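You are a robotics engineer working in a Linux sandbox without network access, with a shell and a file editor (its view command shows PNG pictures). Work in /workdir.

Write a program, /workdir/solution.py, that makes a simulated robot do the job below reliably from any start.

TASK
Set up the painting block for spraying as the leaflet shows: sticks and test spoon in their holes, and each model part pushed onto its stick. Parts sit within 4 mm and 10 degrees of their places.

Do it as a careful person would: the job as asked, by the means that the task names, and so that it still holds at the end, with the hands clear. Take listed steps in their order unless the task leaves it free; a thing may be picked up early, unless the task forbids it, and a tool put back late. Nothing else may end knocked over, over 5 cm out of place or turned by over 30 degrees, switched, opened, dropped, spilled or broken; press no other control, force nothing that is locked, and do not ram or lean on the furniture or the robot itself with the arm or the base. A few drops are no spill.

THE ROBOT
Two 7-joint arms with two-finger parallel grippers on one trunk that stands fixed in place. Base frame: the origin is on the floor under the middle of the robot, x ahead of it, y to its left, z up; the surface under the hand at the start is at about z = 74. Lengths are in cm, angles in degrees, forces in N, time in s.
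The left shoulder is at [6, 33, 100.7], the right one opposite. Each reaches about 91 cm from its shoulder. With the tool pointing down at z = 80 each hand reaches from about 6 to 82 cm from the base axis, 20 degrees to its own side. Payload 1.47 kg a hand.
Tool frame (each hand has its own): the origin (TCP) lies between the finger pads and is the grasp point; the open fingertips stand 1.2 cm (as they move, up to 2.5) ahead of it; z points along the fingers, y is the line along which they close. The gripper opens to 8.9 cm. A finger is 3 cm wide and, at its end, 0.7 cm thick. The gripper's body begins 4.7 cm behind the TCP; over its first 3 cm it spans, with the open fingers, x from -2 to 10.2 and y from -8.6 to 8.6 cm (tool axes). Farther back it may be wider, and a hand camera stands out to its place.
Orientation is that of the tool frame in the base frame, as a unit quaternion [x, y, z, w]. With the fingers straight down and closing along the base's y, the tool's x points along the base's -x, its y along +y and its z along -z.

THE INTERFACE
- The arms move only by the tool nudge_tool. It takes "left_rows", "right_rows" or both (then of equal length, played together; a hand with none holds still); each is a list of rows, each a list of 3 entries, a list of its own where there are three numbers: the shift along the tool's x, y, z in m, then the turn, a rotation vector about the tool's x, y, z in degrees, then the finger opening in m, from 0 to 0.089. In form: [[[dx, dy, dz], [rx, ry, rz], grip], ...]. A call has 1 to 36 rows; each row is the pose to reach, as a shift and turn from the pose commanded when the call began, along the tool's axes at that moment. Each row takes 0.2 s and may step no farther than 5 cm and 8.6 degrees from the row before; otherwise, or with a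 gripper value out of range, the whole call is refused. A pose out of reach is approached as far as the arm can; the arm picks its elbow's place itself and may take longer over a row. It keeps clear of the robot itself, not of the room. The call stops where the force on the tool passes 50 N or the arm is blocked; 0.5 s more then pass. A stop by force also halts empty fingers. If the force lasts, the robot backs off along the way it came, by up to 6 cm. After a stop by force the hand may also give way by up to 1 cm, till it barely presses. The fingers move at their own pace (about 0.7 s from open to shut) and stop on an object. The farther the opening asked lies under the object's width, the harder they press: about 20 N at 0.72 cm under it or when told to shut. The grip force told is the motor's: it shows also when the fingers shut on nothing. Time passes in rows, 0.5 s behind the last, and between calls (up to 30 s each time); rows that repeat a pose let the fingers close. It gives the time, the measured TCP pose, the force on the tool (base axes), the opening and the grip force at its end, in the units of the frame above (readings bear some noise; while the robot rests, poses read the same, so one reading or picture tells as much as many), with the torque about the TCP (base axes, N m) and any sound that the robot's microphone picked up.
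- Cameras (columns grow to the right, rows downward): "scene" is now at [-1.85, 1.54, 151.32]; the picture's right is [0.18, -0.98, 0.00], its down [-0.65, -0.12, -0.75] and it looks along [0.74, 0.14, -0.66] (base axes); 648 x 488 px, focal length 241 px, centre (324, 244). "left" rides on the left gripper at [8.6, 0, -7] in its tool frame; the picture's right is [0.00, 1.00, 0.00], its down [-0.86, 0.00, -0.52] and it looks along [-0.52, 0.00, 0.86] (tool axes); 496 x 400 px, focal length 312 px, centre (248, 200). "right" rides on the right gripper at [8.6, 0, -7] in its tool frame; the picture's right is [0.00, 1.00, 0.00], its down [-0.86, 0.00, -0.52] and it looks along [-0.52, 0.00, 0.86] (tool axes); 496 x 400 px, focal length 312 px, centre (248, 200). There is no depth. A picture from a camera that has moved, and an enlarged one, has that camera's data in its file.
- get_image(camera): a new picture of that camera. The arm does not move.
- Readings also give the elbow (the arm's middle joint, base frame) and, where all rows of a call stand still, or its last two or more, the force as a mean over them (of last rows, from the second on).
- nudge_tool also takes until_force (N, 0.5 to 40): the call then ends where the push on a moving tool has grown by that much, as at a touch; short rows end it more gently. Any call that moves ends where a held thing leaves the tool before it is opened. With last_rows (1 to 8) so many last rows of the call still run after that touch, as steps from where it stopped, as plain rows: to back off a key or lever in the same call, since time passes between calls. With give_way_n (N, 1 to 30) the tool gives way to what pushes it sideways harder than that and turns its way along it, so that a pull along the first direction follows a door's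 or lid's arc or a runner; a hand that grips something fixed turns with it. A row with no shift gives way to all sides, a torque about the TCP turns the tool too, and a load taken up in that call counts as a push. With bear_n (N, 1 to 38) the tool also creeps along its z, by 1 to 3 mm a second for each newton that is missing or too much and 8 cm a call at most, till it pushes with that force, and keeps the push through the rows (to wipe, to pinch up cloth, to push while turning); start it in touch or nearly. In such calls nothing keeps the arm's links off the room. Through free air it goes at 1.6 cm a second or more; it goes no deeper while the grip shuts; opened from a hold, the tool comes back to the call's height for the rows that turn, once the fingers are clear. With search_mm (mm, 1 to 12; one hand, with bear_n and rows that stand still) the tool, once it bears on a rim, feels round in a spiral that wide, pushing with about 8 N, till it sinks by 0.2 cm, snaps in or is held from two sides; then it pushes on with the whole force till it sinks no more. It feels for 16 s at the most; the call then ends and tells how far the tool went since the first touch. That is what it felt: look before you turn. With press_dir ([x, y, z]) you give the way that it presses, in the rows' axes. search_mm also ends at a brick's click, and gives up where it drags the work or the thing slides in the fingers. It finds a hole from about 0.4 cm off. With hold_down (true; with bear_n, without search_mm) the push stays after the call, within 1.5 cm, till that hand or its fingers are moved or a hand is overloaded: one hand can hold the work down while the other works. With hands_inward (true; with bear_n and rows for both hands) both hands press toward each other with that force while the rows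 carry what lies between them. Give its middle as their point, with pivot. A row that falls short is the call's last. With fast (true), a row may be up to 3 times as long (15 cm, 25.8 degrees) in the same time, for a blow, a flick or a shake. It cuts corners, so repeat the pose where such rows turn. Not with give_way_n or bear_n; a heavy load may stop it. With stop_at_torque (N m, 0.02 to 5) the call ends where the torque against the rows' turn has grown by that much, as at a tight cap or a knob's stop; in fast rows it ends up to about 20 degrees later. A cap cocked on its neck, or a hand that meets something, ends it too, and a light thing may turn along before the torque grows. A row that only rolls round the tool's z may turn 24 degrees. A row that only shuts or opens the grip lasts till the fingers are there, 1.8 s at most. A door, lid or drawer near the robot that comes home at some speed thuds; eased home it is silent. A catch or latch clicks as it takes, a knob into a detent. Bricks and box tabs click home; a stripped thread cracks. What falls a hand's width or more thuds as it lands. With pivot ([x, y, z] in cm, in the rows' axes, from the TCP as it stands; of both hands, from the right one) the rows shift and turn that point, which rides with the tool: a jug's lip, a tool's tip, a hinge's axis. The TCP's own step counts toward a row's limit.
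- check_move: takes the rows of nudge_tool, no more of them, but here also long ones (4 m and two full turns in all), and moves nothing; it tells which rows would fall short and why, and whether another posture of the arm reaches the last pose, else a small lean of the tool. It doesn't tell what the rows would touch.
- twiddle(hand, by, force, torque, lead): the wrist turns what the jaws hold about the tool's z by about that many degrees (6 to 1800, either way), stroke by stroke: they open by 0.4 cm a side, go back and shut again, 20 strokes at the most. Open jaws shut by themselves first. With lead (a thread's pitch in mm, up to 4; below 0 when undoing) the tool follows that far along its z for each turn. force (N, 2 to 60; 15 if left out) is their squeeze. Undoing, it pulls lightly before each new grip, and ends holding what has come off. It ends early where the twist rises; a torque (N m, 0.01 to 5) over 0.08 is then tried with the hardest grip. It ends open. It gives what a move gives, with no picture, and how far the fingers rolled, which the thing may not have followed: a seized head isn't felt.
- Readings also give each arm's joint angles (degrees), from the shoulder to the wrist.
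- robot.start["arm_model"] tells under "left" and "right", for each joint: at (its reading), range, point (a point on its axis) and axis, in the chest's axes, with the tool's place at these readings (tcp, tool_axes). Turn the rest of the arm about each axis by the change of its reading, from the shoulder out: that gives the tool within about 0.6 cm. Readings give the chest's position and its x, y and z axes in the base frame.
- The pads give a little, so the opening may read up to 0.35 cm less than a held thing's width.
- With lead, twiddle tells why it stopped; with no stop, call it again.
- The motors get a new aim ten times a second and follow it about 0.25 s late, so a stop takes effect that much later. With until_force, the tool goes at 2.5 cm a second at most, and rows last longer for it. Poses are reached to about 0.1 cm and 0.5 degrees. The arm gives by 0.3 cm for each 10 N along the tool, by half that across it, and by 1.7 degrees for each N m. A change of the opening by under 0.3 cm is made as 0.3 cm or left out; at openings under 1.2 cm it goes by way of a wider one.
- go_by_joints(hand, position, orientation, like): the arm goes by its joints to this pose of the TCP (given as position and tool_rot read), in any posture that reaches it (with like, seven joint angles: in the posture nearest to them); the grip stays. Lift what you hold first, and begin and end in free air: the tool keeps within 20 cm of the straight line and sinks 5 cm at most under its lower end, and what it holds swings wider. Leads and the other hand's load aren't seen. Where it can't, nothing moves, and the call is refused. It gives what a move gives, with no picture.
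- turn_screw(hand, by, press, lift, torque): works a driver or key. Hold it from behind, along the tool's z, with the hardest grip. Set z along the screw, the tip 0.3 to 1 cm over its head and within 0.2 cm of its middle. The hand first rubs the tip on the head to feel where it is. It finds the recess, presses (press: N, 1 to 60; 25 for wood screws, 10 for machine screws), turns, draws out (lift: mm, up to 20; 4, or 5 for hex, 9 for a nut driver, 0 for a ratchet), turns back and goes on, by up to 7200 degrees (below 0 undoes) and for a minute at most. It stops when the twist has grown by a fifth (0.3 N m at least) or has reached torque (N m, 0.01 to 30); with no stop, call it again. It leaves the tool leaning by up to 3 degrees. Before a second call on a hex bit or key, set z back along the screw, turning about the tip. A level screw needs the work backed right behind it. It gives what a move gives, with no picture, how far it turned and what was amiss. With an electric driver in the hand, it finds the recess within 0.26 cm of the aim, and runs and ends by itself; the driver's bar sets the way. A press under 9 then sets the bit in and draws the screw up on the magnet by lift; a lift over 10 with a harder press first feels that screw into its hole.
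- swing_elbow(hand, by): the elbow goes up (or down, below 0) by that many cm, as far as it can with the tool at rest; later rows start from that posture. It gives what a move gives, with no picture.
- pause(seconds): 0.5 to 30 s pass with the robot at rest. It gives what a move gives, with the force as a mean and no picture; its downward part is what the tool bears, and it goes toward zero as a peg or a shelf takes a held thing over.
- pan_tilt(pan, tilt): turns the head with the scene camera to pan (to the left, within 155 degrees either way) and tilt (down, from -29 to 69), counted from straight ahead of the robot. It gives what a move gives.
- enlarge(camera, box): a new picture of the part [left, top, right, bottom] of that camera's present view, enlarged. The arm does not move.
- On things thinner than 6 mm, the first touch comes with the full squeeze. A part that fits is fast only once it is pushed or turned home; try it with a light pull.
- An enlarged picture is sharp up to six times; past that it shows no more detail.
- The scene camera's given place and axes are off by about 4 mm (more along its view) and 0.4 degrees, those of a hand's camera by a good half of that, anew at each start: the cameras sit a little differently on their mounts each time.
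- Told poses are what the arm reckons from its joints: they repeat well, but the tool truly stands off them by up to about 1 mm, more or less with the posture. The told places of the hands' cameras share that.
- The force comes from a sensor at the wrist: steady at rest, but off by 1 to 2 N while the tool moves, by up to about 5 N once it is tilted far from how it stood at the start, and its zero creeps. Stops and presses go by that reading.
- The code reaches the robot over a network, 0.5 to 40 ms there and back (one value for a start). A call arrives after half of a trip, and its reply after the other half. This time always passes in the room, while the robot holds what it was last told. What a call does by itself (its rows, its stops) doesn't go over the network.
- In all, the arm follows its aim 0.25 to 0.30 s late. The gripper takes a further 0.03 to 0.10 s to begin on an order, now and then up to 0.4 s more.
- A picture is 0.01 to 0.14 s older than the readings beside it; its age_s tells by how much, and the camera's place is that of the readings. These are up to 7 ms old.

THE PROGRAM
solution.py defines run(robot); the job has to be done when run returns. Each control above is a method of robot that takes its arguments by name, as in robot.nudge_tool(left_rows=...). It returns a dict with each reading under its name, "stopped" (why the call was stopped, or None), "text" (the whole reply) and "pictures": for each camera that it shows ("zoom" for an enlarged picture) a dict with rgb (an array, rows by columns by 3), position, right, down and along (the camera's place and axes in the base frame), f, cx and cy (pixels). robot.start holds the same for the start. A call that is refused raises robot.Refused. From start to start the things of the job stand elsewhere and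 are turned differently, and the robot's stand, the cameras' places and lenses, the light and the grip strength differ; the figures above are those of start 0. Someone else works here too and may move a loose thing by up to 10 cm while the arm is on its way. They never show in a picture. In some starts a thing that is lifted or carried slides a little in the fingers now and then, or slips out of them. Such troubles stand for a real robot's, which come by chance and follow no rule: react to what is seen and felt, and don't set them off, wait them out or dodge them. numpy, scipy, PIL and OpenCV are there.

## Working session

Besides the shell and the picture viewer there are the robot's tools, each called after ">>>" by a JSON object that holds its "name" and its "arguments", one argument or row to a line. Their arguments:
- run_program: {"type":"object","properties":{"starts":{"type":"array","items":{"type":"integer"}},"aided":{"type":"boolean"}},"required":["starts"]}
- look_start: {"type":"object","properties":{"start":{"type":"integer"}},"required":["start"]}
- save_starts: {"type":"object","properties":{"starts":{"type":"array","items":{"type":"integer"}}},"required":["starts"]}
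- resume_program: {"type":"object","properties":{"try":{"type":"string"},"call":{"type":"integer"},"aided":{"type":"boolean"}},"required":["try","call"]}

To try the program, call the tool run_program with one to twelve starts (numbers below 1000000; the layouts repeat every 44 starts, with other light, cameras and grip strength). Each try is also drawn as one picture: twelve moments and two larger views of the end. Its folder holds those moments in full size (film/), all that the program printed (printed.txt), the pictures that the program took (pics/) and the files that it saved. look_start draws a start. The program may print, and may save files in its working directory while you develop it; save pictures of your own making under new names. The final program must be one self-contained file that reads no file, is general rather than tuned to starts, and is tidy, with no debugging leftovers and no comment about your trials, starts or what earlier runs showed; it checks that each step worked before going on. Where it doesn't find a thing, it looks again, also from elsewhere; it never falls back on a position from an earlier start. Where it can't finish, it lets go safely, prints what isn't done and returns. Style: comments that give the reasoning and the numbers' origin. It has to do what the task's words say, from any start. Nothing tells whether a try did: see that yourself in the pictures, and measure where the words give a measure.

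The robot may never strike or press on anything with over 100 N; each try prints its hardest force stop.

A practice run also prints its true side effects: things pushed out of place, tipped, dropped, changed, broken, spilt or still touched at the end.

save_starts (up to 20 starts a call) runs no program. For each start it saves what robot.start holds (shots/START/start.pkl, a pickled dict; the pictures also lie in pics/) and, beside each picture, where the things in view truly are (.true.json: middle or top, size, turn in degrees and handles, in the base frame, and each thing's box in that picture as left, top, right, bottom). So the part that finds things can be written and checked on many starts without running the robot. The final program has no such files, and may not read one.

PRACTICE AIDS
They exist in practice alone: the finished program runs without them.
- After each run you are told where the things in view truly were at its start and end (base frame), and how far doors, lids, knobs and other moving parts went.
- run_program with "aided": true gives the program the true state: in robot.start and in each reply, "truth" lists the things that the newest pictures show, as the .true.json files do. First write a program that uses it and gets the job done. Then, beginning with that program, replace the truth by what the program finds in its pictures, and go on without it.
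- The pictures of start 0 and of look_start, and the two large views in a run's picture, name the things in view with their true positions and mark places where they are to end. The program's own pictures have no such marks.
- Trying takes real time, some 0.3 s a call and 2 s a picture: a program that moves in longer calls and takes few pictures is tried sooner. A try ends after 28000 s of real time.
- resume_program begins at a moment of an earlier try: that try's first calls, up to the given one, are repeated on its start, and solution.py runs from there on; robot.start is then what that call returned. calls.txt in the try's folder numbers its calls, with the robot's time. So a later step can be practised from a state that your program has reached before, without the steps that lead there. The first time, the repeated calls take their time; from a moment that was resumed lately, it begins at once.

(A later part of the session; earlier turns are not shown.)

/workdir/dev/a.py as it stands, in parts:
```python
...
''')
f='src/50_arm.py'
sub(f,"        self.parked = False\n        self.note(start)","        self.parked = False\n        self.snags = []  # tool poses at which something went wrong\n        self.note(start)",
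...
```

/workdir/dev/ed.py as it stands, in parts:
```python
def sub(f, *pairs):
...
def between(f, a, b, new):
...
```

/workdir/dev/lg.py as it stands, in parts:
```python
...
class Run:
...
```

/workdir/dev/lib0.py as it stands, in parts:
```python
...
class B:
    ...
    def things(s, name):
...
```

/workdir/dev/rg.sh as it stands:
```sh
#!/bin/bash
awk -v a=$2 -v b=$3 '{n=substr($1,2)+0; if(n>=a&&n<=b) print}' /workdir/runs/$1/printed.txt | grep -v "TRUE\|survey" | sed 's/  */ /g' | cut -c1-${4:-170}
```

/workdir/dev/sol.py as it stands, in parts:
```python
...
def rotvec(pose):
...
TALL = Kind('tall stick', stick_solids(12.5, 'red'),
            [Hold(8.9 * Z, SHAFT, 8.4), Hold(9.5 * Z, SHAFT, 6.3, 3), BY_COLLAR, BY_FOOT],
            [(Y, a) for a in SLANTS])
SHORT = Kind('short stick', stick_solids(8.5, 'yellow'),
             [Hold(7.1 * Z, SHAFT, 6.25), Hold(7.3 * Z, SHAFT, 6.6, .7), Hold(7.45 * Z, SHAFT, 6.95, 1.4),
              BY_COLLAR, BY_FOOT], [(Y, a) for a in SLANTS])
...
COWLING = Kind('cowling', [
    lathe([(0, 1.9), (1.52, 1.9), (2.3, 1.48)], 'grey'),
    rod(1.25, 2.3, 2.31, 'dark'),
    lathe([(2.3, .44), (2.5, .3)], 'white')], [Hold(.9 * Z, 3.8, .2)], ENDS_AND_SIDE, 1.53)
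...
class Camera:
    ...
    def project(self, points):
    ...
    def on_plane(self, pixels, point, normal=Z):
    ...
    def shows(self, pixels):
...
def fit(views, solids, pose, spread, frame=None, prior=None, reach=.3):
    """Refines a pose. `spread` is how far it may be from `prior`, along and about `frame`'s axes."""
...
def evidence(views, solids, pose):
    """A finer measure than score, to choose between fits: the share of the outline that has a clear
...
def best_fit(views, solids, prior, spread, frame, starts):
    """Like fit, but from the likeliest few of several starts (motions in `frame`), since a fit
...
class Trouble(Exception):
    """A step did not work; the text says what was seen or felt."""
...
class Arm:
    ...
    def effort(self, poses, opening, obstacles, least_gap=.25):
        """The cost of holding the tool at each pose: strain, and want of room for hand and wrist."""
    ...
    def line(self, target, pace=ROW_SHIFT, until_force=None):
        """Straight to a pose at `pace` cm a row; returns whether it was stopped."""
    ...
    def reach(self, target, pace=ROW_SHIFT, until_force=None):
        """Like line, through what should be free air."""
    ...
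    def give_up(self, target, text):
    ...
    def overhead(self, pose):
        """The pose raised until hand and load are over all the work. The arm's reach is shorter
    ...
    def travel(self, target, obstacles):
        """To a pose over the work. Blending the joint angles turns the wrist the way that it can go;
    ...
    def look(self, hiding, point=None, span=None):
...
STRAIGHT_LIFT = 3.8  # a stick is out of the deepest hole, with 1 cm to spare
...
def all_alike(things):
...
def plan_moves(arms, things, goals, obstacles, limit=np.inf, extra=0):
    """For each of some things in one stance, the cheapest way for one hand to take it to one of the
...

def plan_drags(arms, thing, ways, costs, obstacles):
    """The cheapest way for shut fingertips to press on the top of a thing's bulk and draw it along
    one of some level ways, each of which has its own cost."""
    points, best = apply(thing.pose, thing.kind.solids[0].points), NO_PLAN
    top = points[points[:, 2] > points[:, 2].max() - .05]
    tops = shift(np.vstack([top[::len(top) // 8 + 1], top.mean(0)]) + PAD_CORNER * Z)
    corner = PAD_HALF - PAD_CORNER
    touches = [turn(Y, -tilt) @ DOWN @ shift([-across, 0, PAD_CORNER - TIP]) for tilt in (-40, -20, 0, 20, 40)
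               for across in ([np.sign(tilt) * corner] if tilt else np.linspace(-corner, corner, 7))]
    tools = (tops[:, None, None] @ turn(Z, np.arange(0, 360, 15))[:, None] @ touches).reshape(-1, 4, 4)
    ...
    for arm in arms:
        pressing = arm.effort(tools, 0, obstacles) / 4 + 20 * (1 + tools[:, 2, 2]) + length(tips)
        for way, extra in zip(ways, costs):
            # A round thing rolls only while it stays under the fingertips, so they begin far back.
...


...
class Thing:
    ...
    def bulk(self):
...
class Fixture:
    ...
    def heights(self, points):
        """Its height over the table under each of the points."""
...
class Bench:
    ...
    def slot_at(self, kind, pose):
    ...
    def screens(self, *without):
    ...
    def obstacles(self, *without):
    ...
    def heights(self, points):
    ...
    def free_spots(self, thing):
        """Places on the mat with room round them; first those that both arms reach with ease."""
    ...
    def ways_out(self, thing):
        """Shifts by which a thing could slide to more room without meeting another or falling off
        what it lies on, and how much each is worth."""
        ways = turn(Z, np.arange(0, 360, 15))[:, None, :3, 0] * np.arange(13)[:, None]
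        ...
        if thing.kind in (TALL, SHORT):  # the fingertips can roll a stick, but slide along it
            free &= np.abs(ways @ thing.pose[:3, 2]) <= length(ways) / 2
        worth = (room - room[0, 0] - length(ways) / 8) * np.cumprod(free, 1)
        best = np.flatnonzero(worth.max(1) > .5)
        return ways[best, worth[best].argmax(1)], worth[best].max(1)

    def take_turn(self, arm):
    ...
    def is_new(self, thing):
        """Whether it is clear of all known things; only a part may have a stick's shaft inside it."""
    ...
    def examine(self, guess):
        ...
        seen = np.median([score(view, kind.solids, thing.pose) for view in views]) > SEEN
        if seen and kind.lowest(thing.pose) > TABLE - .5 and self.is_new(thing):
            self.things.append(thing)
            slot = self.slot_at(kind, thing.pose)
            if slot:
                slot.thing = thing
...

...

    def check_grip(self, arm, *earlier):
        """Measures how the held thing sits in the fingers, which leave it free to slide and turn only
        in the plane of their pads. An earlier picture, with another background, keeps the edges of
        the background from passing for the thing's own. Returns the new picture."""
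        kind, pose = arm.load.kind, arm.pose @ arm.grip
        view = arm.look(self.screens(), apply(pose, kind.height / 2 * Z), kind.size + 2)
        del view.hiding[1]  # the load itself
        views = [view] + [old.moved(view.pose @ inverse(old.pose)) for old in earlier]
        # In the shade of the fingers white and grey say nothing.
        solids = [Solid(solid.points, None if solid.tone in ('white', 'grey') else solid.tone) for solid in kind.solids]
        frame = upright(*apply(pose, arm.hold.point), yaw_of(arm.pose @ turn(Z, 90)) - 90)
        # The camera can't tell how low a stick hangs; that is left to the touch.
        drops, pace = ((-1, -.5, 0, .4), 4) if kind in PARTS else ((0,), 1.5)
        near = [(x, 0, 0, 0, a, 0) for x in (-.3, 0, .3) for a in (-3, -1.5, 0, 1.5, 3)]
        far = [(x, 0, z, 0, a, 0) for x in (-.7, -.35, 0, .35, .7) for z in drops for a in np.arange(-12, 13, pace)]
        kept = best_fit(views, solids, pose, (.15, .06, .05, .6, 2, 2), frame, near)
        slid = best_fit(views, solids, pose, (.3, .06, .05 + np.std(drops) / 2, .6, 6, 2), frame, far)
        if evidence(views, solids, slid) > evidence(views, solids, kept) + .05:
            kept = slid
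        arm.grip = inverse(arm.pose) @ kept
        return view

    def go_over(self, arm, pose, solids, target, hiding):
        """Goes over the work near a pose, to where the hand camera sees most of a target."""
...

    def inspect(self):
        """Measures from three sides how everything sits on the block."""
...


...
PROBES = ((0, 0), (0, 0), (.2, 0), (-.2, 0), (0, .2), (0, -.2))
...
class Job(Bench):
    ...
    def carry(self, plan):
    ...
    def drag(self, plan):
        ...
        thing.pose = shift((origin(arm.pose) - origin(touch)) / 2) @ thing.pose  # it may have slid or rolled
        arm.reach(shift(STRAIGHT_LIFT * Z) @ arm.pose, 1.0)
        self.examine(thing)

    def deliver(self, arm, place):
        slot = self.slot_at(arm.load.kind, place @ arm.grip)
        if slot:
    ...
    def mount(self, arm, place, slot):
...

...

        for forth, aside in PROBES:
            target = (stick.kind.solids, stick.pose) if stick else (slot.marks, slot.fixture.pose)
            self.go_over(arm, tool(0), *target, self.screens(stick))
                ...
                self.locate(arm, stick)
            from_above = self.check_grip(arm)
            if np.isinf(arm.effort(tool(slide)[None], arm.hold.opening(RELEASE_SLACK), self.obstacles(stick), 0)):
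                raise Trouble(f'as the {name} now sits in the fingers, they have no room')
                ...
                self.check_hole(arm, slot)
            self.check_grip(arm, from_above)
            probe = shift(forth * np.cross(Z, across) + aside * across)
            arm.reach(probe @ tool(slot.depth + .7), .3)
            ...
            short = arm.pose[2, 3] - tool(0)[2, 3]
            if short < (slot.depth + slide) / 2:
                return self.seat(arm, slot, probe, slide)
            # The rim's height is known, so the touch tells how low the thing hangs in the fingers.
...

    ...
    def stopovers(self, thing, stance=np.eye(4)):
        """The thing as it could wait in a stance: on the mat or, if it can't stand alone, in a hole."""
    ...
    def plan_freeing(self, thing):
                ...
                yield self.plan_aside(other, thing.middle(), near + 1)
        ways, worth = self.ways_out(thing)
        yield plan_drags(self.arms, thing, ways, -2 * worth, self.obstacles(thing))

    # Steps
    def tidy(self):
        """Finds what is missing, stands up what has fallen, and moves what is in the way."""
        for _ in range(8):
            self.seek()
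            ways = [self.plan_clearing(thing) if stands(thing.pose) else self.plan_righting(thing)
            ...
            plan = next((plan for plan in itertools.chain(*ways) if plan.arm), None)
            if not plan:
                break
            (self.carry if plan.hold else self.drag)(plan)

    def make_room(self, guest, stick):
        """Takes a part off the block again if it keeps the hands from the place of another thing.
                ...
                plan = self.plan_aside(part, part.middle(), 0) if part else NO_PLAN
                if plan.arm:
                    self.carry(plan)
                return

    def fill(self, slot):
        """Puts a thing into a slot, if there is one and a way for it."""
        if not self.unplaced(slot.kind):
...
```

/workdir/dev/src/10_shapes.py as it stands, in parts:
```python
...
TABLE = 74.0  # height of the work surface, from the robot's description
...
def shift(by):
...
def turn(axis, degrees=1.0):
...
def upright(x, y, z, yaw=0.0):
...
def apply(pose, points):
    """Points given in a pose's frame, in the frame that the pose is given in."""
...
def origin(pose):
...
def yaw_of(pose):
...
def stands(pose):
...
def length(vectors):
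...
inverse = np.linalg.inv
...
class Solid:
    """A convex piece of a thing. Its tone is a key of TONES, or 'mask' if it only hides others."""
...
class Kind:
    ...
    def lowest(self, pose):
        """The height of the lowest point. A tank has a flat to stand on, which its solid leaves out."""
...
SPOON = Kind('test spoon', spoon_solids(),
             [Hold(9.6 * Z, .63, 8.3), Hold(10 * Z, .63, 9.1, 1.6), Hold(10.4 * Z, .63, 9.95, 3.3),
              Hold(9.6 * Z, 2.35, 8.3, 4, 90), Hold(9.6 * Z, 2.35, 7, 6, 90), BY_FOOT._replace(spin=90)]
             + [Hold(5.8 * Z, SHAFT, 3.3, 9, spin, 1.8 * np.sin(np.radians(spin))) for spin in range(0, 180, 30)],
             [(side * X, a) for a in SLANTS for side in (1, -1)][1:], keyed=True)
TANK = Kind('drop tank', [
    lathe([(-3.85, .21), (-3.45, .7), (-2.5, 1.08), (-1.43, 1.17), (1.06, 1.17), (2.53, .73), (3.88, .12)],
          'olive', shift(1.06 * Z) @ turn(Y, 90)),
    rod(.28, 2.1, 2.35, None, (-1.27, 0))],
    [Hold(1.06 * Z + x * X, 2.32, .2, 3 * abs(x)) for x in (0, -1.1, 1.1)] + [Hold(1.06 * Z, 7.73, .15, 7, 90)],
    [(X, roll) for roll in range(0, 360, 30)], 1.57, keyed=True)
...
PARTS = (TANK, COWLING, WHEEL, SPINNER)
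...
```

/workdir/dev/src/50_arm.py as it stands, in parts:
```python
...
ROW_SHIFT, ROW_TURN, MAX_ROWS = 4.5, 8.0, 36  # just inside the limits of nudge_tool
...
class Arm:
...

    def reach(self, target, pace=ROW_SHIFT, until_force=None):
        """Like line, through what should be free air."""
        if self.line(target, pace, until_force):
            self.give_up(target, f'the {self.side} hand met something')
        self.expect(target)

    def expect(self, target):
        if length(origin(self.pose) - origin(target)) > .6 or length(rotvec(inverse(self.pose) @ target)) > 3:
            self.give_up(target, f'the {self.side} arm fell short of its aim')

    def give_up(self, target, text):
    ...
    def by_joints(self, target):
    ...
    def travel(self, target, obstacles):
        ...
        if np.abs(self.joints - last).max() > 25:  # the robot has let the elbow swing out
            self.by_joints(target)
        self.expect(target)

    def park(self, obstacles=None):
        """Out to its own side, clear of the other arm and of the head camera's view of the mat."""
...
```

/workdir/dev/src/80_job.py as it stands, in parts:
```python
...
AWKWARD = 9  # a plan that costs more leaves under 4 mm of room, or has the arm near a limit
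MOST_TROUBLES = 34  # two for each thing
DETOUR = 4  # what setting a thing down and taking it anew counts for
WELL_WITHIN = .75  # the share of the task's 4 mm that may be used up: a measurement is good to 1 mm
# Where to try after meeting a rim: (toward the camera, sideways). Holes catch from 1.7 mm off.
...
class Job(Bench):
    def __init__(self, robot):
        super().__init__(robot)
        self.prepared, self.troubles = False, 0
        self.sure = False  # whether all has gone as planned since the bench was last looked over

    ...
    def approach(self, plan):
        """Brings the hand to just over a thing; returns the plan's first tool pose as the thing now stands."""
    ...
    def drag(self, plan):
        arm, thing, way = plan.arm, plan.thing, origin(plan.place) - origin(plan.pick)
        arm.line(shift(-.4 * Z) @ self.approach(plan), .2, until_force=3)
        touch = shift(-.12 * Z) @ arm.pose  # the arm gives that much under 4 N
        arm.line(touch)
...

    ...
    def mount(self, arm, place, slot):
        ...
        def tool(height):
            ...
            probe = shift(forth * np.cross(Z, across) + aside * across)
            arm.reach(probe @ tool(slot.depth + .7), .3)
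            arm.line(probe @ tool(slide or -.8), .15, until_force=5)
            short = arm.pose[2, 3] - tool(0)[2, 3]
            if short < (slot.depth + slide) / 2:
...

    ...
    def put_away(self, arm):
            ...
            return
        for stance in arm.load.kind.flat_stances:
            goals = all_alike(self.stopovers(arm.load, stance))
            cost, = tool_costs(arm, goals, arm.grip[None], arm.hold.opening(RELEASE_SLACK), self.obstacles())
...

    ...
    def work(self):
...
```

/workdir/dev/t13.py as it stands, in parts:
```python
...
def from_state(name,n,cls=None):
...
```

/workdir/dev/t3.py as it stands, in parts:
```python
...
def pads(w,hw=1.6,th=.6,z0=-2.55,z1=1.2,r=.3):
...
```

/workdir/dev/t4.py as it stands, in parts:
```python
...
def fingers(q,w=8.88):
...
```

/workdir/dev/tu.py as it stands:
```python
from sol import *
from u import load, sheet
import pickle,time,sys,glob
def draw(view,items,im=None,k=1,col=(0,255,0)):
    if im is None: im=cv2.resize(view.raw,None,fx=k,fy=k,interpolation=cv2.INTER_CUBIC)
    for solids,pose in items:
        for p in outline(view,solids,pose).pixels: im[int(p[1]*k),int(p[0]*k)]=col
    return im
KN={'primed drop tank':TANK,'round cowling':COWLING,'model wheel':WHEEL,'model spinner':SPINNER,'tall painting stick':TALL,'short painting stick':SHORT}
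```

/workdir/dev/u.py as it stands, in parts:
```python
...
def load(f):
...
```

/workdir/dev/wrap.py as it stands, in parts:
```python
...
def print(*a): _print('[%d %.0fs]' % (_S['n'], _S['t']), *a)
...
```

```bash
cd /workdir/dev; cat /tmp/bash_jobs.1000/8773e4d6f9ba/stdout | tail -4; for f in ../runs/019*/printed.txt ../runs/02[0-3]*/printed.txt; do grep -A6 "DRAG" $f | grep "DRAG\|EXAMINE" | sed 's/  */ /g' | cut -c1-175; done
```

```text
wheel 12 old bad [0 0 0 0] rms x 0.060 y 0.043 z 0.036 lean 0.34 70s []
wheel 12 new bad [0 0 0 0] rms x 0.059 y 0.043 z 0.035 lean 0.34 50s []
spinner 11 old bad [0 0 0 0] rms x 0.081 y 0.054 z 0.066 lean 0.58 59s []
spinner 11 new bad [0 0 0 0] rms x 0.078 y 0.054 z 0.040 lean 0.47 42s []
[29 65s] DRAG drop tank [51.32 0.43 75.06] by [-2.95 -0.56 0. ] right tip [1.12 0.51 1.14] x [0.97 0.26 0. ]
[47 130s] EXAMINE drop tank [50.07 -0.03 75.18] -> [47.04 -0.61 75.2 ] up [-0. -0.51 -0.86] ['0.77', '0.70', '0.82'] err [-0.04 -0.09 0.07] tilt 149.3/141 yaw -0.1
[102 305s] DRAG cowling [77.34 -5.79 75.15] by [3. 0. 0.] right tip [-0.59 0.91 1.58] x [0.66 0.66 0.34]
[124 378s] EXAMINE cowling [78.93 -6.05 75.23] -> [80.37 -6.02 75.13] up [-0. 0. 1.] ['0.78', '0.78', '0.80'] err [-0.03 -0.12 0.03] tilt 0.0/0
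[124 378s] DRAG wheel [47.34 11.82 74.74] by [ 0. -3. 0.] right tip [0. 1.2 0.73] x [0. 1. 0.]
[144 440s] EXAMINE wheel [47.3 10.16 74.82] -> [47.46 9.5 74.63] up [0. 0. 1.] ['0.62', '0.79', '0.77'] err [ 0.06 0.1 -0.16] tilt 0.0/0
[144 440s] DRAG spinner [47.81 21.42 75.4 ] by [ 0. -3. 0.] left tip [0. 1.2 1.4] x [-0. -1. 0.]
[165 502s] EXAMINE spinner [47.83 20.2 75.43] -> [47.78 19.12 75.26] up [-0. -0. 1.] ['0.83', '0.77', '0.71'] err [ 0.08 0.12 -0.14] tilt 0.0/0
[81 231s] DRAG short stick [50.86 18.31 74.65] by [-2.62 1.46 0. ] right tip [ 1.05 -0.58 0.65] x [-0.26 0.97 0. ]
[106 315s] EXAMINE short stick [49.5 19.07 74.67] -> [50.87 18.26 74.57] up [-1. -0. -0.] ['0.81', '0.78', '0.79'] err [ 0.04 -0.02 -0.03] tilt 90.1/90
[53 143s] DRAG test spoon [47.73 42.6 74.31] by [ 2.99 -0.22 0. ] left tip [-2.21 0.54 0.43] x [-0.87 0.5 0. ]
[71 205s] EXAMINE test spoon [48.94 42.54 74.35] -> [50.43 42.3 74.23] up [ 0.02 -1. -0. ] ['0.86', '0.81', '0.85'] 
[83 220s] DRAG short stick [47.59 31.12 74.65] by [ 2.76 0.1 -0. ] left tip [-1.24 0.59 0.63] x [-0.87 -0.5 0. ]
[104 296s] EXAMINE short stick [49.04 31.11 74.7 ] -> [49. 31.16 74.76] up [-1. -0. -0.] ['0.84', '0.78', '0.77'] err [-0.02 0.01 0.17] tilt 90.1/90
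[104 296s] DRAG short stick [49. 31.16 74.65] by [ 1.35 0.05 -0. ] left tip [-1.24 0.59 0.63] x [-0.87 -0.5 0. ]
[126 373s] EXAMINE short stick [49.79 31.09 74.7 ] -> [49.63 31.17 74.69] up [-1. -0. -0.] ['0.84', '0.80', '0.80'] err [0.02 0.02 0.09] tilt 90.1/90
[126 373s] DRAG short stick [49.63 31.17 74.65] by [-4.83 1.29 0. ] left tip [-0.27 -2.36 0.65] x [-0.26 -0.97 0. ]
[145 445s] EXAMINE short stick [47.21 31.92 74.57] -> [48.63 31.16 74.74] up [-1. -0. -0.] ['0.83', '0.79', '0.76'] err [0.02 0.01 0.14] tilt 90.1/90
[94 254s] DRAG test spoon [47.56 28.97 74.38] by [2.56 1.57 0. ] left tip [-1.17 -0.11 0.28] x [-0.5 -0.87 0. ]
[116 330s] EXAMINE test spoon [48.8 29.73 74.43] -> [50.03 30.52 74.38] up [ 0.04 -1. -0. ] ['0.85', '0.77', '0.78'] 
[56 151s] DRAG tall stick [65.93 12.25 74.65] by [3. 0.15 0. ] left tip [-1.4 1.5 0.63] x [ 0.97 -0.26 0. ]
[75 218s] EXAMINE tall stick [67.39 12.4 74.68] -> [67.38 12.32 74.75] up [-1. -0. -0.01] ['0.87', '0.83', '0.84'] err [ 0.1 -0.03 0.14] tilt 90.3/90
[75 218s] DRAG tall stick [67.38 12.32 74.66] by [1.54 0.08 0. ] left tip [-1.2 0. 0.64] x [ 1. -0. 0.]
[94 284s] EXAMINE tall stick [68.07 12.41 74.7 ] -> [68. 12.36 74.79] up [-1. 0. -0.] ['0.87', '0.83', '0.84'] err [ 0.11 -0.09 0.19] tilt 90.2/90
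[267 723s] DRAG tall stick [68.11 12.43 74.65] by [-0.87 -0.5 0. ] left tip [-0.07 2.4 0.65] x [-0. -1. 0.]
[287 792s] EXAMINE tall stick [67.57 12.29 74.71] -> [67.6 12.34 74.77] up [-1. 0. -0.] ['0.87', '0.83', '0.85'] err [ 0.11 -0.01 0.17] tilt 90.2/90
[422 1159s] DRAG tall stick [65.67 12.2 74.65] by [3.25 0.16 0. ] left tip [-0.95 -2.05 0.63] x [0.71 0.71 0. ]
```

```bash
cd /workdir/dev; cp -r src src_v3; cat ed.py; cat > /tmp/e.py <<'E'
import sys; sys.path.insert(0,'/workdir/dev')
from ed import *
between('70_bench','    def check_grip(','    def go_over(','''    def check_grip(self, arm, *earlier):
        """Measures how the held thing sits in the fingers. Mostly that is as it was taken, so only clear
        evidence counts for its having sunk or swung between the pads. Earlier pictures, with other
        backgrounds, keep the background's edges from passing for its own. Returns all the pictures."""
        kind, pose = arm.load.kind, arm.pose @ arm.grip
        view = arm.look(self.screens(), apply(pose, kind.height / 2 * Z), kind.size + 2)
        del view.hiding[1]  # the load itself
        views = [view] + [old.moved(view.pose @ inverse(old.pose)) for old in earlier]
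        # In the shade of the fingers white and grey say nothing, and the spoon's bowl is lost.
        solids = [Solid(solid.points, None if solid.tone in ('white', 'grey') else solid.tone) for solid in kind.solids]
        if kind is SPOON:
            solids[0].tone = 'mask'
        frame = upright(*apply(pose, arm.hold.point), yaw_of(arm.pose @ turn(Z, 90)) - 90)
        spread = np.array((.1, .06, .05, .6, 1.5, 2) if kind in PARTS else (.05, .06, .03, .6, .4, 1))
        kept = fit(views, solids, pose, spread, frame, reach=.15)
        sink, swing = np.diag([0, 0, 1, 0, 6, 0])[[2, 4]]  # 1 cm and 6 degrees; twice that is searched
        moved = [best_fit(views, solids, kept, spread + way, frame, np.outer(steps, way))
                 for way, steps in ((sink, np.linspace(-2, -.2, 13)), (swing, np.linspace(-2, 2, 49)))]
        best = max(moved + [kept], key=lambda pose: evidence(views, solids, pose) + .09 * (pose is kept))
        arm.grip = inverse(arm.pose) @ best
        return views

''')
sub('70_bench','''        if seen and kind.lowest(thing.pose) > TABLE - .5 and self.is_new(thing):
            self.things.append(thing)
            slot = self.slot_at(kind, thing.pose)
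''','''        sunken = kind.lowest(thing.pose) < TABLE - .5 or thing.bulk()[2] < TABLE + self.heights(thing.bulk()) - .5
        if seen and not sunken and self.is_new(thing):
            self.things.append(thing)
            slot = self.slot_at(kind, thing.pose)
''',
'''            free &= np.abs(ways @ thing.pose[:3, 2]) <= length(ways) / 2
        worth = (room - room[0, 0] - length(ways) / 8) * np.cumprod(free, 1)
        best = np.flatnonzero(worth.max(1) > .5)
        return ways[best, worth[best].argmax(1)], worth[best].max(1)
''','''            free &= np.abs(ways @ thing.pose[:3, 2]) <= length(ways) / 2
        elif thing.kind is TANK and stands(thing.pose):  # drawn crosswise, it only rocks
            free &= np.abs(ways @ thing.pose[:3, 1]) <= length(ways) / 7
        return ways, np.where(np.cumprod(free, 1), room - room[0, 0] - length(ways) / 8, -np.inf)
''',
'''        """Shifts by which a thing could slide to more room without meeting another or falling off
        what it lies on, and how much each is worth."""''','''        """Level shifts (directions by lengths) and the room that a thing would gain by sliding so;
        minus infinity where it would meet another or fall off what it lies on."""''')
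sub('80_job','''        ways, worth = self.ways_out(thing)
        yield plan_drags(self.arms, thing, ways, -2 * worth, self.obstacles(thing))
''','''        ways, gains = self.ways_out(thing)
        if stands(thing.pose):  # to where a hand can take it
            ways = ways[:, 2:][np.isfinite(gains[:, 2:])]
            ends = [Thing(thing.kind, shift(way) @ thing.pose) for way in ways]
            plans = plan_moves(self.arms, ends, all_alike(self.stopovers(thing))[::3], self.obstacles(thing))
            options = [(way, plan.cost + length(way) / 4) for way, plan in zip(ways, plans) if plan.arm]
        else:
            options = [(line[gain.argmax()], -2 * gain.max()) for line, gain in zip(ways, gains) if gain.max() > .5]
        yield plan_drags(self.arms, thing, options, self.obstacles(thing))
''',
'''        for forth, aside in PROBES:
''','''        views = []
        for forth, aside in PROBES:
''',
'''            from_above = self.check_grip(arm)
''','''            views = self.check_grip(arm, *views)
''',
'''            self.check_grip(arm, from_above)
''','''            self.check_grip(arm, *views)
''',
'''            if short < (slot.depth + slide) / 2:
''','''            if slot.depth - short > min(.7, (slot.depth - slide) / 2):  # well past the rim
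''',
'''            arm.reach(shift(STRAIGHT_LIFT * Z) @ arm.pose, 1.0)
        arm.give_up(place, f'the {name} stops on the rim')
''','''            arm.reach(shift(STRAIGHT_LIFT * Z) @ arm.pose, 1.0)
            self.go_over_mat(arm)
            views = self.check_grip(arm)
        arm.give_up(place, f'the {name} stops on the rim')
''',
'''        if plan.arm:
            self.carry(plan)

    def finish''','''        if plan.arm:
            self.carry(plan)
        elif self.tidy():
            raise Trouble(f'there was no way yet to bring a {slot.kind.name} to its place')

    def finish''',
'''        """Finds what is missing, stands up what has fallen, and moves what is in the way."""
        for _ in range(8):''','''        """Finds what is missing, stands up what has fallen, and moves what is in the way.
        Returns whether anything was moved."""
        for moves in range(8):''',
'''            if not plan:
                break
            (self.carry if plan.hold else self.drag)(plan)
''','''            if not plan:
                return moves > 0
            (self.carry if plan.hold else self.drag)(plan)
        return True
''')
sub('60_plan','''def plan_drags(arms, thing, ways, costs, obstacles):''','''def plan_drags(arms, thing, options, obstacles):''',
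'''    one of some level ways, each of which has its own cost."""''','''    a level way. The options are pairs of a way and its own cost."""''',
'''in zip(ways, costs):''','''in options:''')
sub('70_bench','''    def inspect(self):''','''    def go_over_mat(self, arm):
        """Goes to where the camera sees the held thing's lower end against the bare mat; against the
        dotted cardboard it hardly shows."""
        pose = arm.overhead(arm.pose)
        camera = arm.camera(pose, [])
        behind = camera.on_plane(camera.project(origin(pose @ arm.grip)), self.mat)
        poses = np.array([arm.overhead(shift(spot - behind) @ pose) for spot in self.free_spots(arm.load) or [behind]])
        arm.travel(poses[arm.effort(poses, arm.width, self.obstacles()).argmin()], self.obstacles())

    def inspect(self):''')
E
python3 /tmp/e.py; sed -n '/^class Solid/,/^def /p' src/10_shapes.py; cat /tmp/bash_jobs.1000/8773e4d6f9ba/stdout | tail -3
```

```text
def sub(f, *pairs):
    s = open('/workdir/dev/' + f).read()
    for a, b in zip(pairs[::2], pairs[1::2]):
        assert s.count(a) == 1, (s.count(a), a)
        s = s.replace(a, b)
    open('/workdir/dev/' + f, 'w').write(s)
def between(f, a, b, new):
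    s = open('/workdir/dev/' + f).read()
    assert s.count(a) == 1, a
    i = s.index(a); j = s.index(b, i + 1) if b else len(s)
    open('/workdir/dev/' + f, 'w').write(s[:i] + new + s[j:])
class Solid:
    """A convex piece of a thing. Its tone is a key of TONES, or 'mask' if it only hides others."""

    def __init__(self, points, tone=None):
        hull = ConvexHull(points)
        self.points = hull.points[hull.vertices]
        self.planes = np.unique(hull.equations.round(5), axis=0)
        self.middle = (self.points.min(0) + self.points.max(0)) / 2
        self.radius = length(self.points - self.middle).max()
        self.tone = tone

    def gap(self, point):
        """About how far outside it a point is."""
        return (self.planes @ [*point, 1]).max()


def lathe(profile, tone=None, pose=np.eye(4)):
spinner 11 new bad [0 0 0 0] rms x 0.078 y 0.054 z 0.040 lean 0.47 42s []
stick 28 old bad [ 1  3  4 26] rms x 0.086 y 0.059 z 0.036 lean 0.93 188s [('23_start11', 289)]
stick 28 new bad [1 7 8 0] rms x 0.078 y 0.059 z 0.014 lean 0.31 141s [('23_start11', 289)]Traceback (most recent call last):
  File "/tmp/e.py", line 3, in <module>
    between('70_bench','    def check_grip(','    def go_over(','''    def check_grip(self, arm, *earlier):
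    ~~~~~~~^^^^^^^^^^^^^^^^^^^^^^^^^^^^^^^^^^^^^^^^^^^^^^^^^^^^^^^^^^^^^^^^^^^^^^^^^^^^^^^^^^^^^^^^^^^^^^^^
            """Measures how the held thing sits in the fingers. Mostly that is as it was taken, so only clear
            ^^^^^^^^^^^^^^^^^^^^^^^^^^^^^^^^^^^^^^^^^^^^^^^^^^^^^^^^^^^^^^^^^^^^^^^^^^^^^^^^^^^^^^^^^^^^^^^^^
    ...<19 lines>...
    
    
    ''')
    ^^^^
  File "/workdir/dev/ed.py", line 8, in between
    s = open('/workdir/dev/' + f).read()
        ~~~~^^^^^^^^^^^^^^^^^^^^^
FileNotFoundError: [Errno 2] No such file or directory: '/workdir/dev/70_bench'
```

```bash
cd /workdir/dev; sed -i "s/('70_bench'/('src\/70_bench.py'/; s/('80_job'/('src\/80_job.py'/; s/('60_plan'/('src\/60_plan.py'/" /tmp/e.py; python3 /tmp/e.py; cat > /tmp/e.py <<'E'
import sys; sys.path.insert(0,'/workdir/dev')
from ed import *
sub('src/80_job.py','''        yield plan_drags(self.arms, thing, options, self.obstacles(thing))
''','''        if self.drags[thing.kind] < MOST_DRAGS:
            yield plan_drags(self.arms, thing, options, self.obstacles(thing))
''','''MOST_TROUBLES = 34  # two for each thing
''','''MOST_TROUBLES = 34  # two for each thing
MOST_DRAGS = 8  # for each kind; what hasn't come free by then won't
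''','''        self.prepared, self.troubles = False, 0
''','''        self.prepared, self.troubles, self.drags = False, 0, Counter()
''','''        arm.line(shift(-.4 * Z) @ self.approach(plan), .2, until_force=3)
''','''        self.drags[thing.kind] += 1
        arm.line(shift(-.4 * Z) @ self.approach(plan), .2, until_force=3)
''')
E
python3 /tmp/e.py; ./build.sh dev/wrap.py; ./rg.sh 023_start11 278 300 | cut -c1-150; cat > /tmp/b.py <<'E'
import sys; sys.path.insert(0,'/workdir/dev')
from t13 import *
j,r=from_state('024_start1',29); t0=time.time()
try: j.work()
except StopIteration: pass
print(*j.out,time.time()-t0)
E
OMP_NUM_THREADS=1 python3 /tmp/b.py;  cat /tmp/bash_jobs.1000/8773e4d6f9ba/stdout | tail -1
```

```text
[278 497s] locate short stick True 0.73 err [-0. -0.14 0.05] tilt 2.2/2
[281 500s] locate short stick True 0.72 err [-0.03 -0.12 0.04] tilt 2.4/2
[288 516s] fixture 0.78 block [73.12 17.72 74. ] -25.05 true [73.2, 17.8] -25.0
[289 516s] grip 0.56 w 0.59 d [0.02 0.05 0. ] [-0.7 1.92 0.32] err [-0.05 -0.1 -0.03] tilt 2.3/2
[292 520s] hole 0.90 [73.13 17.7 74. ]
[293 520s] grip 0.62 w 0.59 d [ 0.01 -0.01 0. ] [-0.12 0.29 0.06] err [-0.01 -0.1 -0.08] tilt 0.4/1
[295 529s] touch True left [0.03 0.01 0.79] F [0.3 0. 0.1] load z 74.78
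[296 530s] touch False left [ 0. -0. 0.02] F [ 1.3 0. -0.1] load z 74.80
DRAG[0. 2.]:10r-20 ta1:1l-10 ta2:0l0 ta3:0l0 ta4:0l0 dr1:2l-26 co1:0l-0 dr2:9r-26h3 co2:0r-5 te1:2l0 sh1:1l5 sh2:1l10 sh3:1l5 sh4:1l10 wh1:0l-5 sp1:1l5 wh2:1l-0 sp2:1l10 84.54333281517029
spoon 30 new bad [ 3 10 12  2] rms x 0.097 y 0.072 z 0.005 lean 0.73 94s [('21_start0', 109), ('21_start3', 130), ('22_start15', 352)]
```

```bash
cd /workdir/dev; ./rg.sh 024_start6 195 235 | cut -c1-190; cat > /tmp/b.py <<'E'
import sys; sys.path.insert(0,'/workdir/dev')
from lg import *
r=Run('024_start6')
for e in r.moves:
    if 217<=e['n']<=224: print(e['n'],e['name'],e['h'],{k:(len(v),v[-1]) if 'rows' in k else v for k,v in e['kw'].items()},e['r'],e['ex'])
E
OMP_NUM_THREADS=1 python3 /tmp/b.py | cut -c1-700
```

```text
[197 355s] locate cowling True 0.77 err [0.02 0.07 0.03] tilt 1.5/1 off [-0.25 -0.04 0.01] miss 0.63
[197 355s] PICK drop tank [ 90.19 -22.96 74. ] lean 0 right cost 16.9 tilt -39 w 2.3 -> ('TABLE', array([ 53.1, -15. , 74. ]), 0) cpu 91
[201 372s] locate drop tank True 0.75 err [-0.02 -0.02 0. ] tilt 0.0/0 yaw 0.5
[204 374s] locate drop tank True 0.74 err [-0.03 -0. 0.03] tilt 0.0/0 yaw 0.6
[211 386s] grip 0.69 w 2.37 d [-0.02 0.02 0.01] [-0.34 -0.11 0.04] err [-0.05 -0.03 -0.05] tilt 0.4/2 yaw -0.3
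[213 393s] touch True left [ 0.07 -0.01 0.55] F [-0.9 -0.2 -0.1] load z 74.00
[219 400s] locate drop tank True 0.82 err [-0. -0.1 0. ] tilt 0.0/0 yaw 0.1
[219 400s] PICK drop tank [ 53.2 -15. 74. ] lean 0 left cost 1.6 tilt -15 w 2.3 -> ('block', 'drop tank 2') cpu 94
[221 410s] Trouble: the left arm fell short of its aim.
[224 416s] locate wheel True 0.82 err [0.21 0.07 0.05] tilt 0.0/0
[224 416s] locate wheel True 0.82 err [0.13 0.1 0.05] tilt 0.0/0
[224 416s] locate drop tank True 0.76 err [0.09 0. 0. ] tilt 0.0/0 yaw -0.6
[224 416s] locate cowling True 0.74 err [-12.65 -15.53 -11.74] tilt 0.0/1
[224 416s] locate spinner True 0.71 err [ 0.06 0.03 -0. ] tilt 0.0/0
[224 416s] locate spinner True 0.66 err [ 0.09 -0. -0. ] tilt 0.0/0
[224 416s] PICK drop tank [ 53.29 -14.9 74. ] lean 0 left cost 1.5 tilt -15 w 2.3 -> ('block', 'drop tank 2') cpu 102
[226 429s] locate drop tank True 0.82 err [ 0.03 -0.04 -0. ] tilt 0.0/0 yaw 0.0
[229 432s] locate drop tank True 0.81 err [ 0.07 -0.02 0.01] tilt 0.0/0 yaw 0.0
217 nudge_tool right {'right_rows': (3, [[0.0051997953100588745, 0.04769841126664936, -0.007173102119032251], [0.09464057881878851, 0.05041386765165889, 0.028529666011968366], 0.0332])} {'stopped': None, 'time_s': 398.8, 'right_position': [57.49, -18.08, 93.36], 'right_tool_rot': [0.826, 0.44, 0.248, -0.251], 'right_force': [-0.7, 0.3, -0.3], 'right_wrist_torque': [0.01, -0.06, -0.09], 'right_gripper_width': 3.28, 'right_gripper_force': 0.0, 'right_joint angles': [-33.1, 9.3, 39.0, 122.6, 49.0, 44.7, -85.7], 'right_elbow': [15.19, -34.99, 128.98], "right joints allow a turn about the tool's z of": [260.0, -90.0]} []
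218 go_by_joints right {'hand': 'right', 'position': [57.46529575350093, -18.109965133144804, 93.32025426414242], 'orientation': [0.8258443430106313, 0.43991708344391983, 0.24895307676712736, -0.249952888320409], 'like': [4.168439663883429, 7.3619799349705035, 0.0, 122.17438532047416, 55.188556260608735, 48.63417555628437, -89.36579310816843]} {'stopped': None, 'time_s': 400.3, 'right_position': [57.48, -18.06, 93.3], 'right_tool_rot': [0.826, 0.441, 0.247, -0.249], 'right_force': [-0.5, 0.6, -0.5], 'right_wrist_torque': [-0.02, -0.04, -0.08], 'right_gripper_width': 3.28, 'right_gripper_force': 0.0, 'right_joint angles': [3.6, 7.5, 0.7, 122.0, 54.7, 48.6, -89.0], 'right_elbow': [14.99, -32.3
220 nudge_tool right {'right_rows': (15, [[-0.19851102106790874, -0.06827026917271717, -0.369287076488822], [-39.10682727875482, -22.36857383153412, 82.17902852808284], 0.0332])} {'stopped': None, 'time_s': 404.5, 'right_position': [34.91, -50.05, 109.86], 'right_tool_rot': [0.966, -0.259, 0.0, -0.004], 'right_force': [-0.2, 0.0, -0.2], 'right_wrist_torque': [0.0, -0.04, -0.02], 'right_gripper_width': 3.28, 'right_gripper_force': 0.1, 'right_joint angles': [-22.9, -27.3, -5.9, 121.1, -2.3, 86.2, 2.0], 'right_elbow': [-2.31, -30.09, 129.11], "right joints allow a turn about the tool's z of": [250.0, -250.0]} []
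221 nudge_tool left {'left_rows': (25, [[-0.4620846660934059, 0.6913243238406203, 0.1670589795841643], [-1.743363628114939, 14.198565703262108, -10.533733369804011], 0.0372])} {'stopped': None, 'time_s': 410.4, 'left_position': [53.15, -14.99, 93.55], 'left_tool_rot': [0.858, 0.498, 0.119, -0.035], 'left_force': [0.2, -0.2, 0.1], 'left_wrist_torque': [0.03, 0.05, 0.01], 'left_gripper_width': 3.68, 'left_gripper_force': 0.0, 'left_joint angles': [38.5, 49.5, 24.5, 52.6, -32.4, 84.9, 120.0], 'left_elbow': [24.52, 15.52, 116.1], "left joints allow a turn about the tool's z of": [300.0, -60.0]} []
222 nudge_tool left {'left_rows': (25, [[0.6064879418220528, -0.5912339397371228, -0.05574329490952976], [2.136874613451244, -14.112000338374829, 10.210392408443958], 0.0372])} {'stopped': None, 'time_s': 416.1, 'left_position': [29.67, 64.86, 110.23], 'left_tool_rot': [0.906, 0.424, -0.001, 0.0], 'left_force': [0.1, 0.2, -0.2], 'left_wrist_torque': [-0.04, 0.02, 0.0], 'left_gripper_width': 3.68, 'left_gripper_force': 0.1, 'left_joint angles': [-51.2, -15.3, -1.8, 110.6, -0.6, 84.9, -2.7], 'left_elbow': [4.21, 30.99, 130.29], "left joints allow a turn about the tool's z of": [180.0, -180.0]} []
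```

```bash
cd /workdir/dev; cat > /tmp/e.py <<'E'
import sys; sys.path.insert(0,'/workdir/dev')
from ed import *
sub('src/50_arm.py','''        self.expect(target)

    def expect(self, target):
        if length(origin(self.pose) - origin(target)) > .6 or length(rotvec(inverse(self.pose) @ target)) > 3:
            self.give_up(target, f'the {self.side} arm fell short of its aim')
''','''        if not self.is_at(target):
            self.give_up(target, f'the {self.side} arm fell short of its aim')

    def is_at(self, target):
        return length(origin(self.pose) - origin(target)) < .6 and length(rotvec(inverse(self.pose) @ target)) < 3
''','''            self.by_joints(target)
        self.expect(target)
''','''            self.by_joints(target)
        if not self.is_at(target):
            self.reach(target)
''','''    def reach(self, target, pace=ROW_SHIFT, until_force=None):''','''    def reach(self, target, pace=ROW_SHIFT):''',
'''        if self.line(target, pace, until_force):
            self.give_up''','''        if self.line(target, pace):
            self.give_up''')
sub('src/80_job.py','''            arm.reach(probe @ tool(slot.depth + .7), .3)
            arm.line(probe @ tool(slide or -.8), .15, until_force=5)
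''','''            if not arm.line(probe @ tool(slot.depth + .7), .3, until_force=5):
                arm.line(probe @ tool(slide or -.8), .15, until_force=5)
''','''        for stance in arm.load.kind.flat_stances:
            goals''','''        self.put_aways[arm.load] += 1
        hopeless = self.put_aways[arm.load] > 3 and arm.load.kind not in PARTS  # it won't go into a hole like this
        for stance in arm.load.kind.flat_stances[hopeless:]:
            goals''','''        self.prepared, self.troubles, self.drags = False, 0, Counter()
''','''        self.troubles, self.drags, self.put_aways = 0, Counter(), Counter()
        self.prepared = False
''')
E
python3 /tmp/e.py; grep -n "reach(.*until" src/*.py; grep -n "self.force\|\.force" src/*.py; cat scen2.py; cat > scen3.py <<'E'


# forced rim touches
_mount = Job.mount; _seen = Counter()
def _m(self, arm, place, slot):
    global PROBES
    k = arm.load.kind; _seen[k] += 1; old = PROBES
    if _seen[k] == 1 and k in (SPOON, TALL, SHORT, COWLING):
        PROBES = ((.5, 0) if k is not SHORT else (-.4, .3),) + old[1:]; print('FORCED RIM', k.name)
    try: return _mount(self, arm, place, slot)
    finally: PROBES = old
Job.mount = _m
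E
./build.sh dev/wrap.py dev/scen3.py
```

```text
src/50_arm.py:52:        self.force = np.array(reply[self.side + '_force'])

_run2 = run
def run(robot):
    global SLIDE_COSTS
    c = [t for t in robot.start['truth'] if t['name'] == 'painting block'][0]['centre']
    if abs(c[0] - 63.4) < .3 and abs(c[1] - 17.7) < .3: SLIDE_COSTS = (50, 50, 0)
    if abs(c[0] - 70.6) < .5 and abs(c[1] - 1.5) < .5:
        done = set()
        def mr(self, guest, stick):
            if guest.kind in (SPOON, SHORT) and guest.kind not in done:
                done.add(guest.kind)
                part = min([s.thing for s in self.block.slots if s.under and s.thing], key=lambda p: length(p.middle() - guest.middle()))
                self.carry(self.plan_aside(part, part.middle(), 0))
        Job.make_room = mr
    _run2(robot)
```

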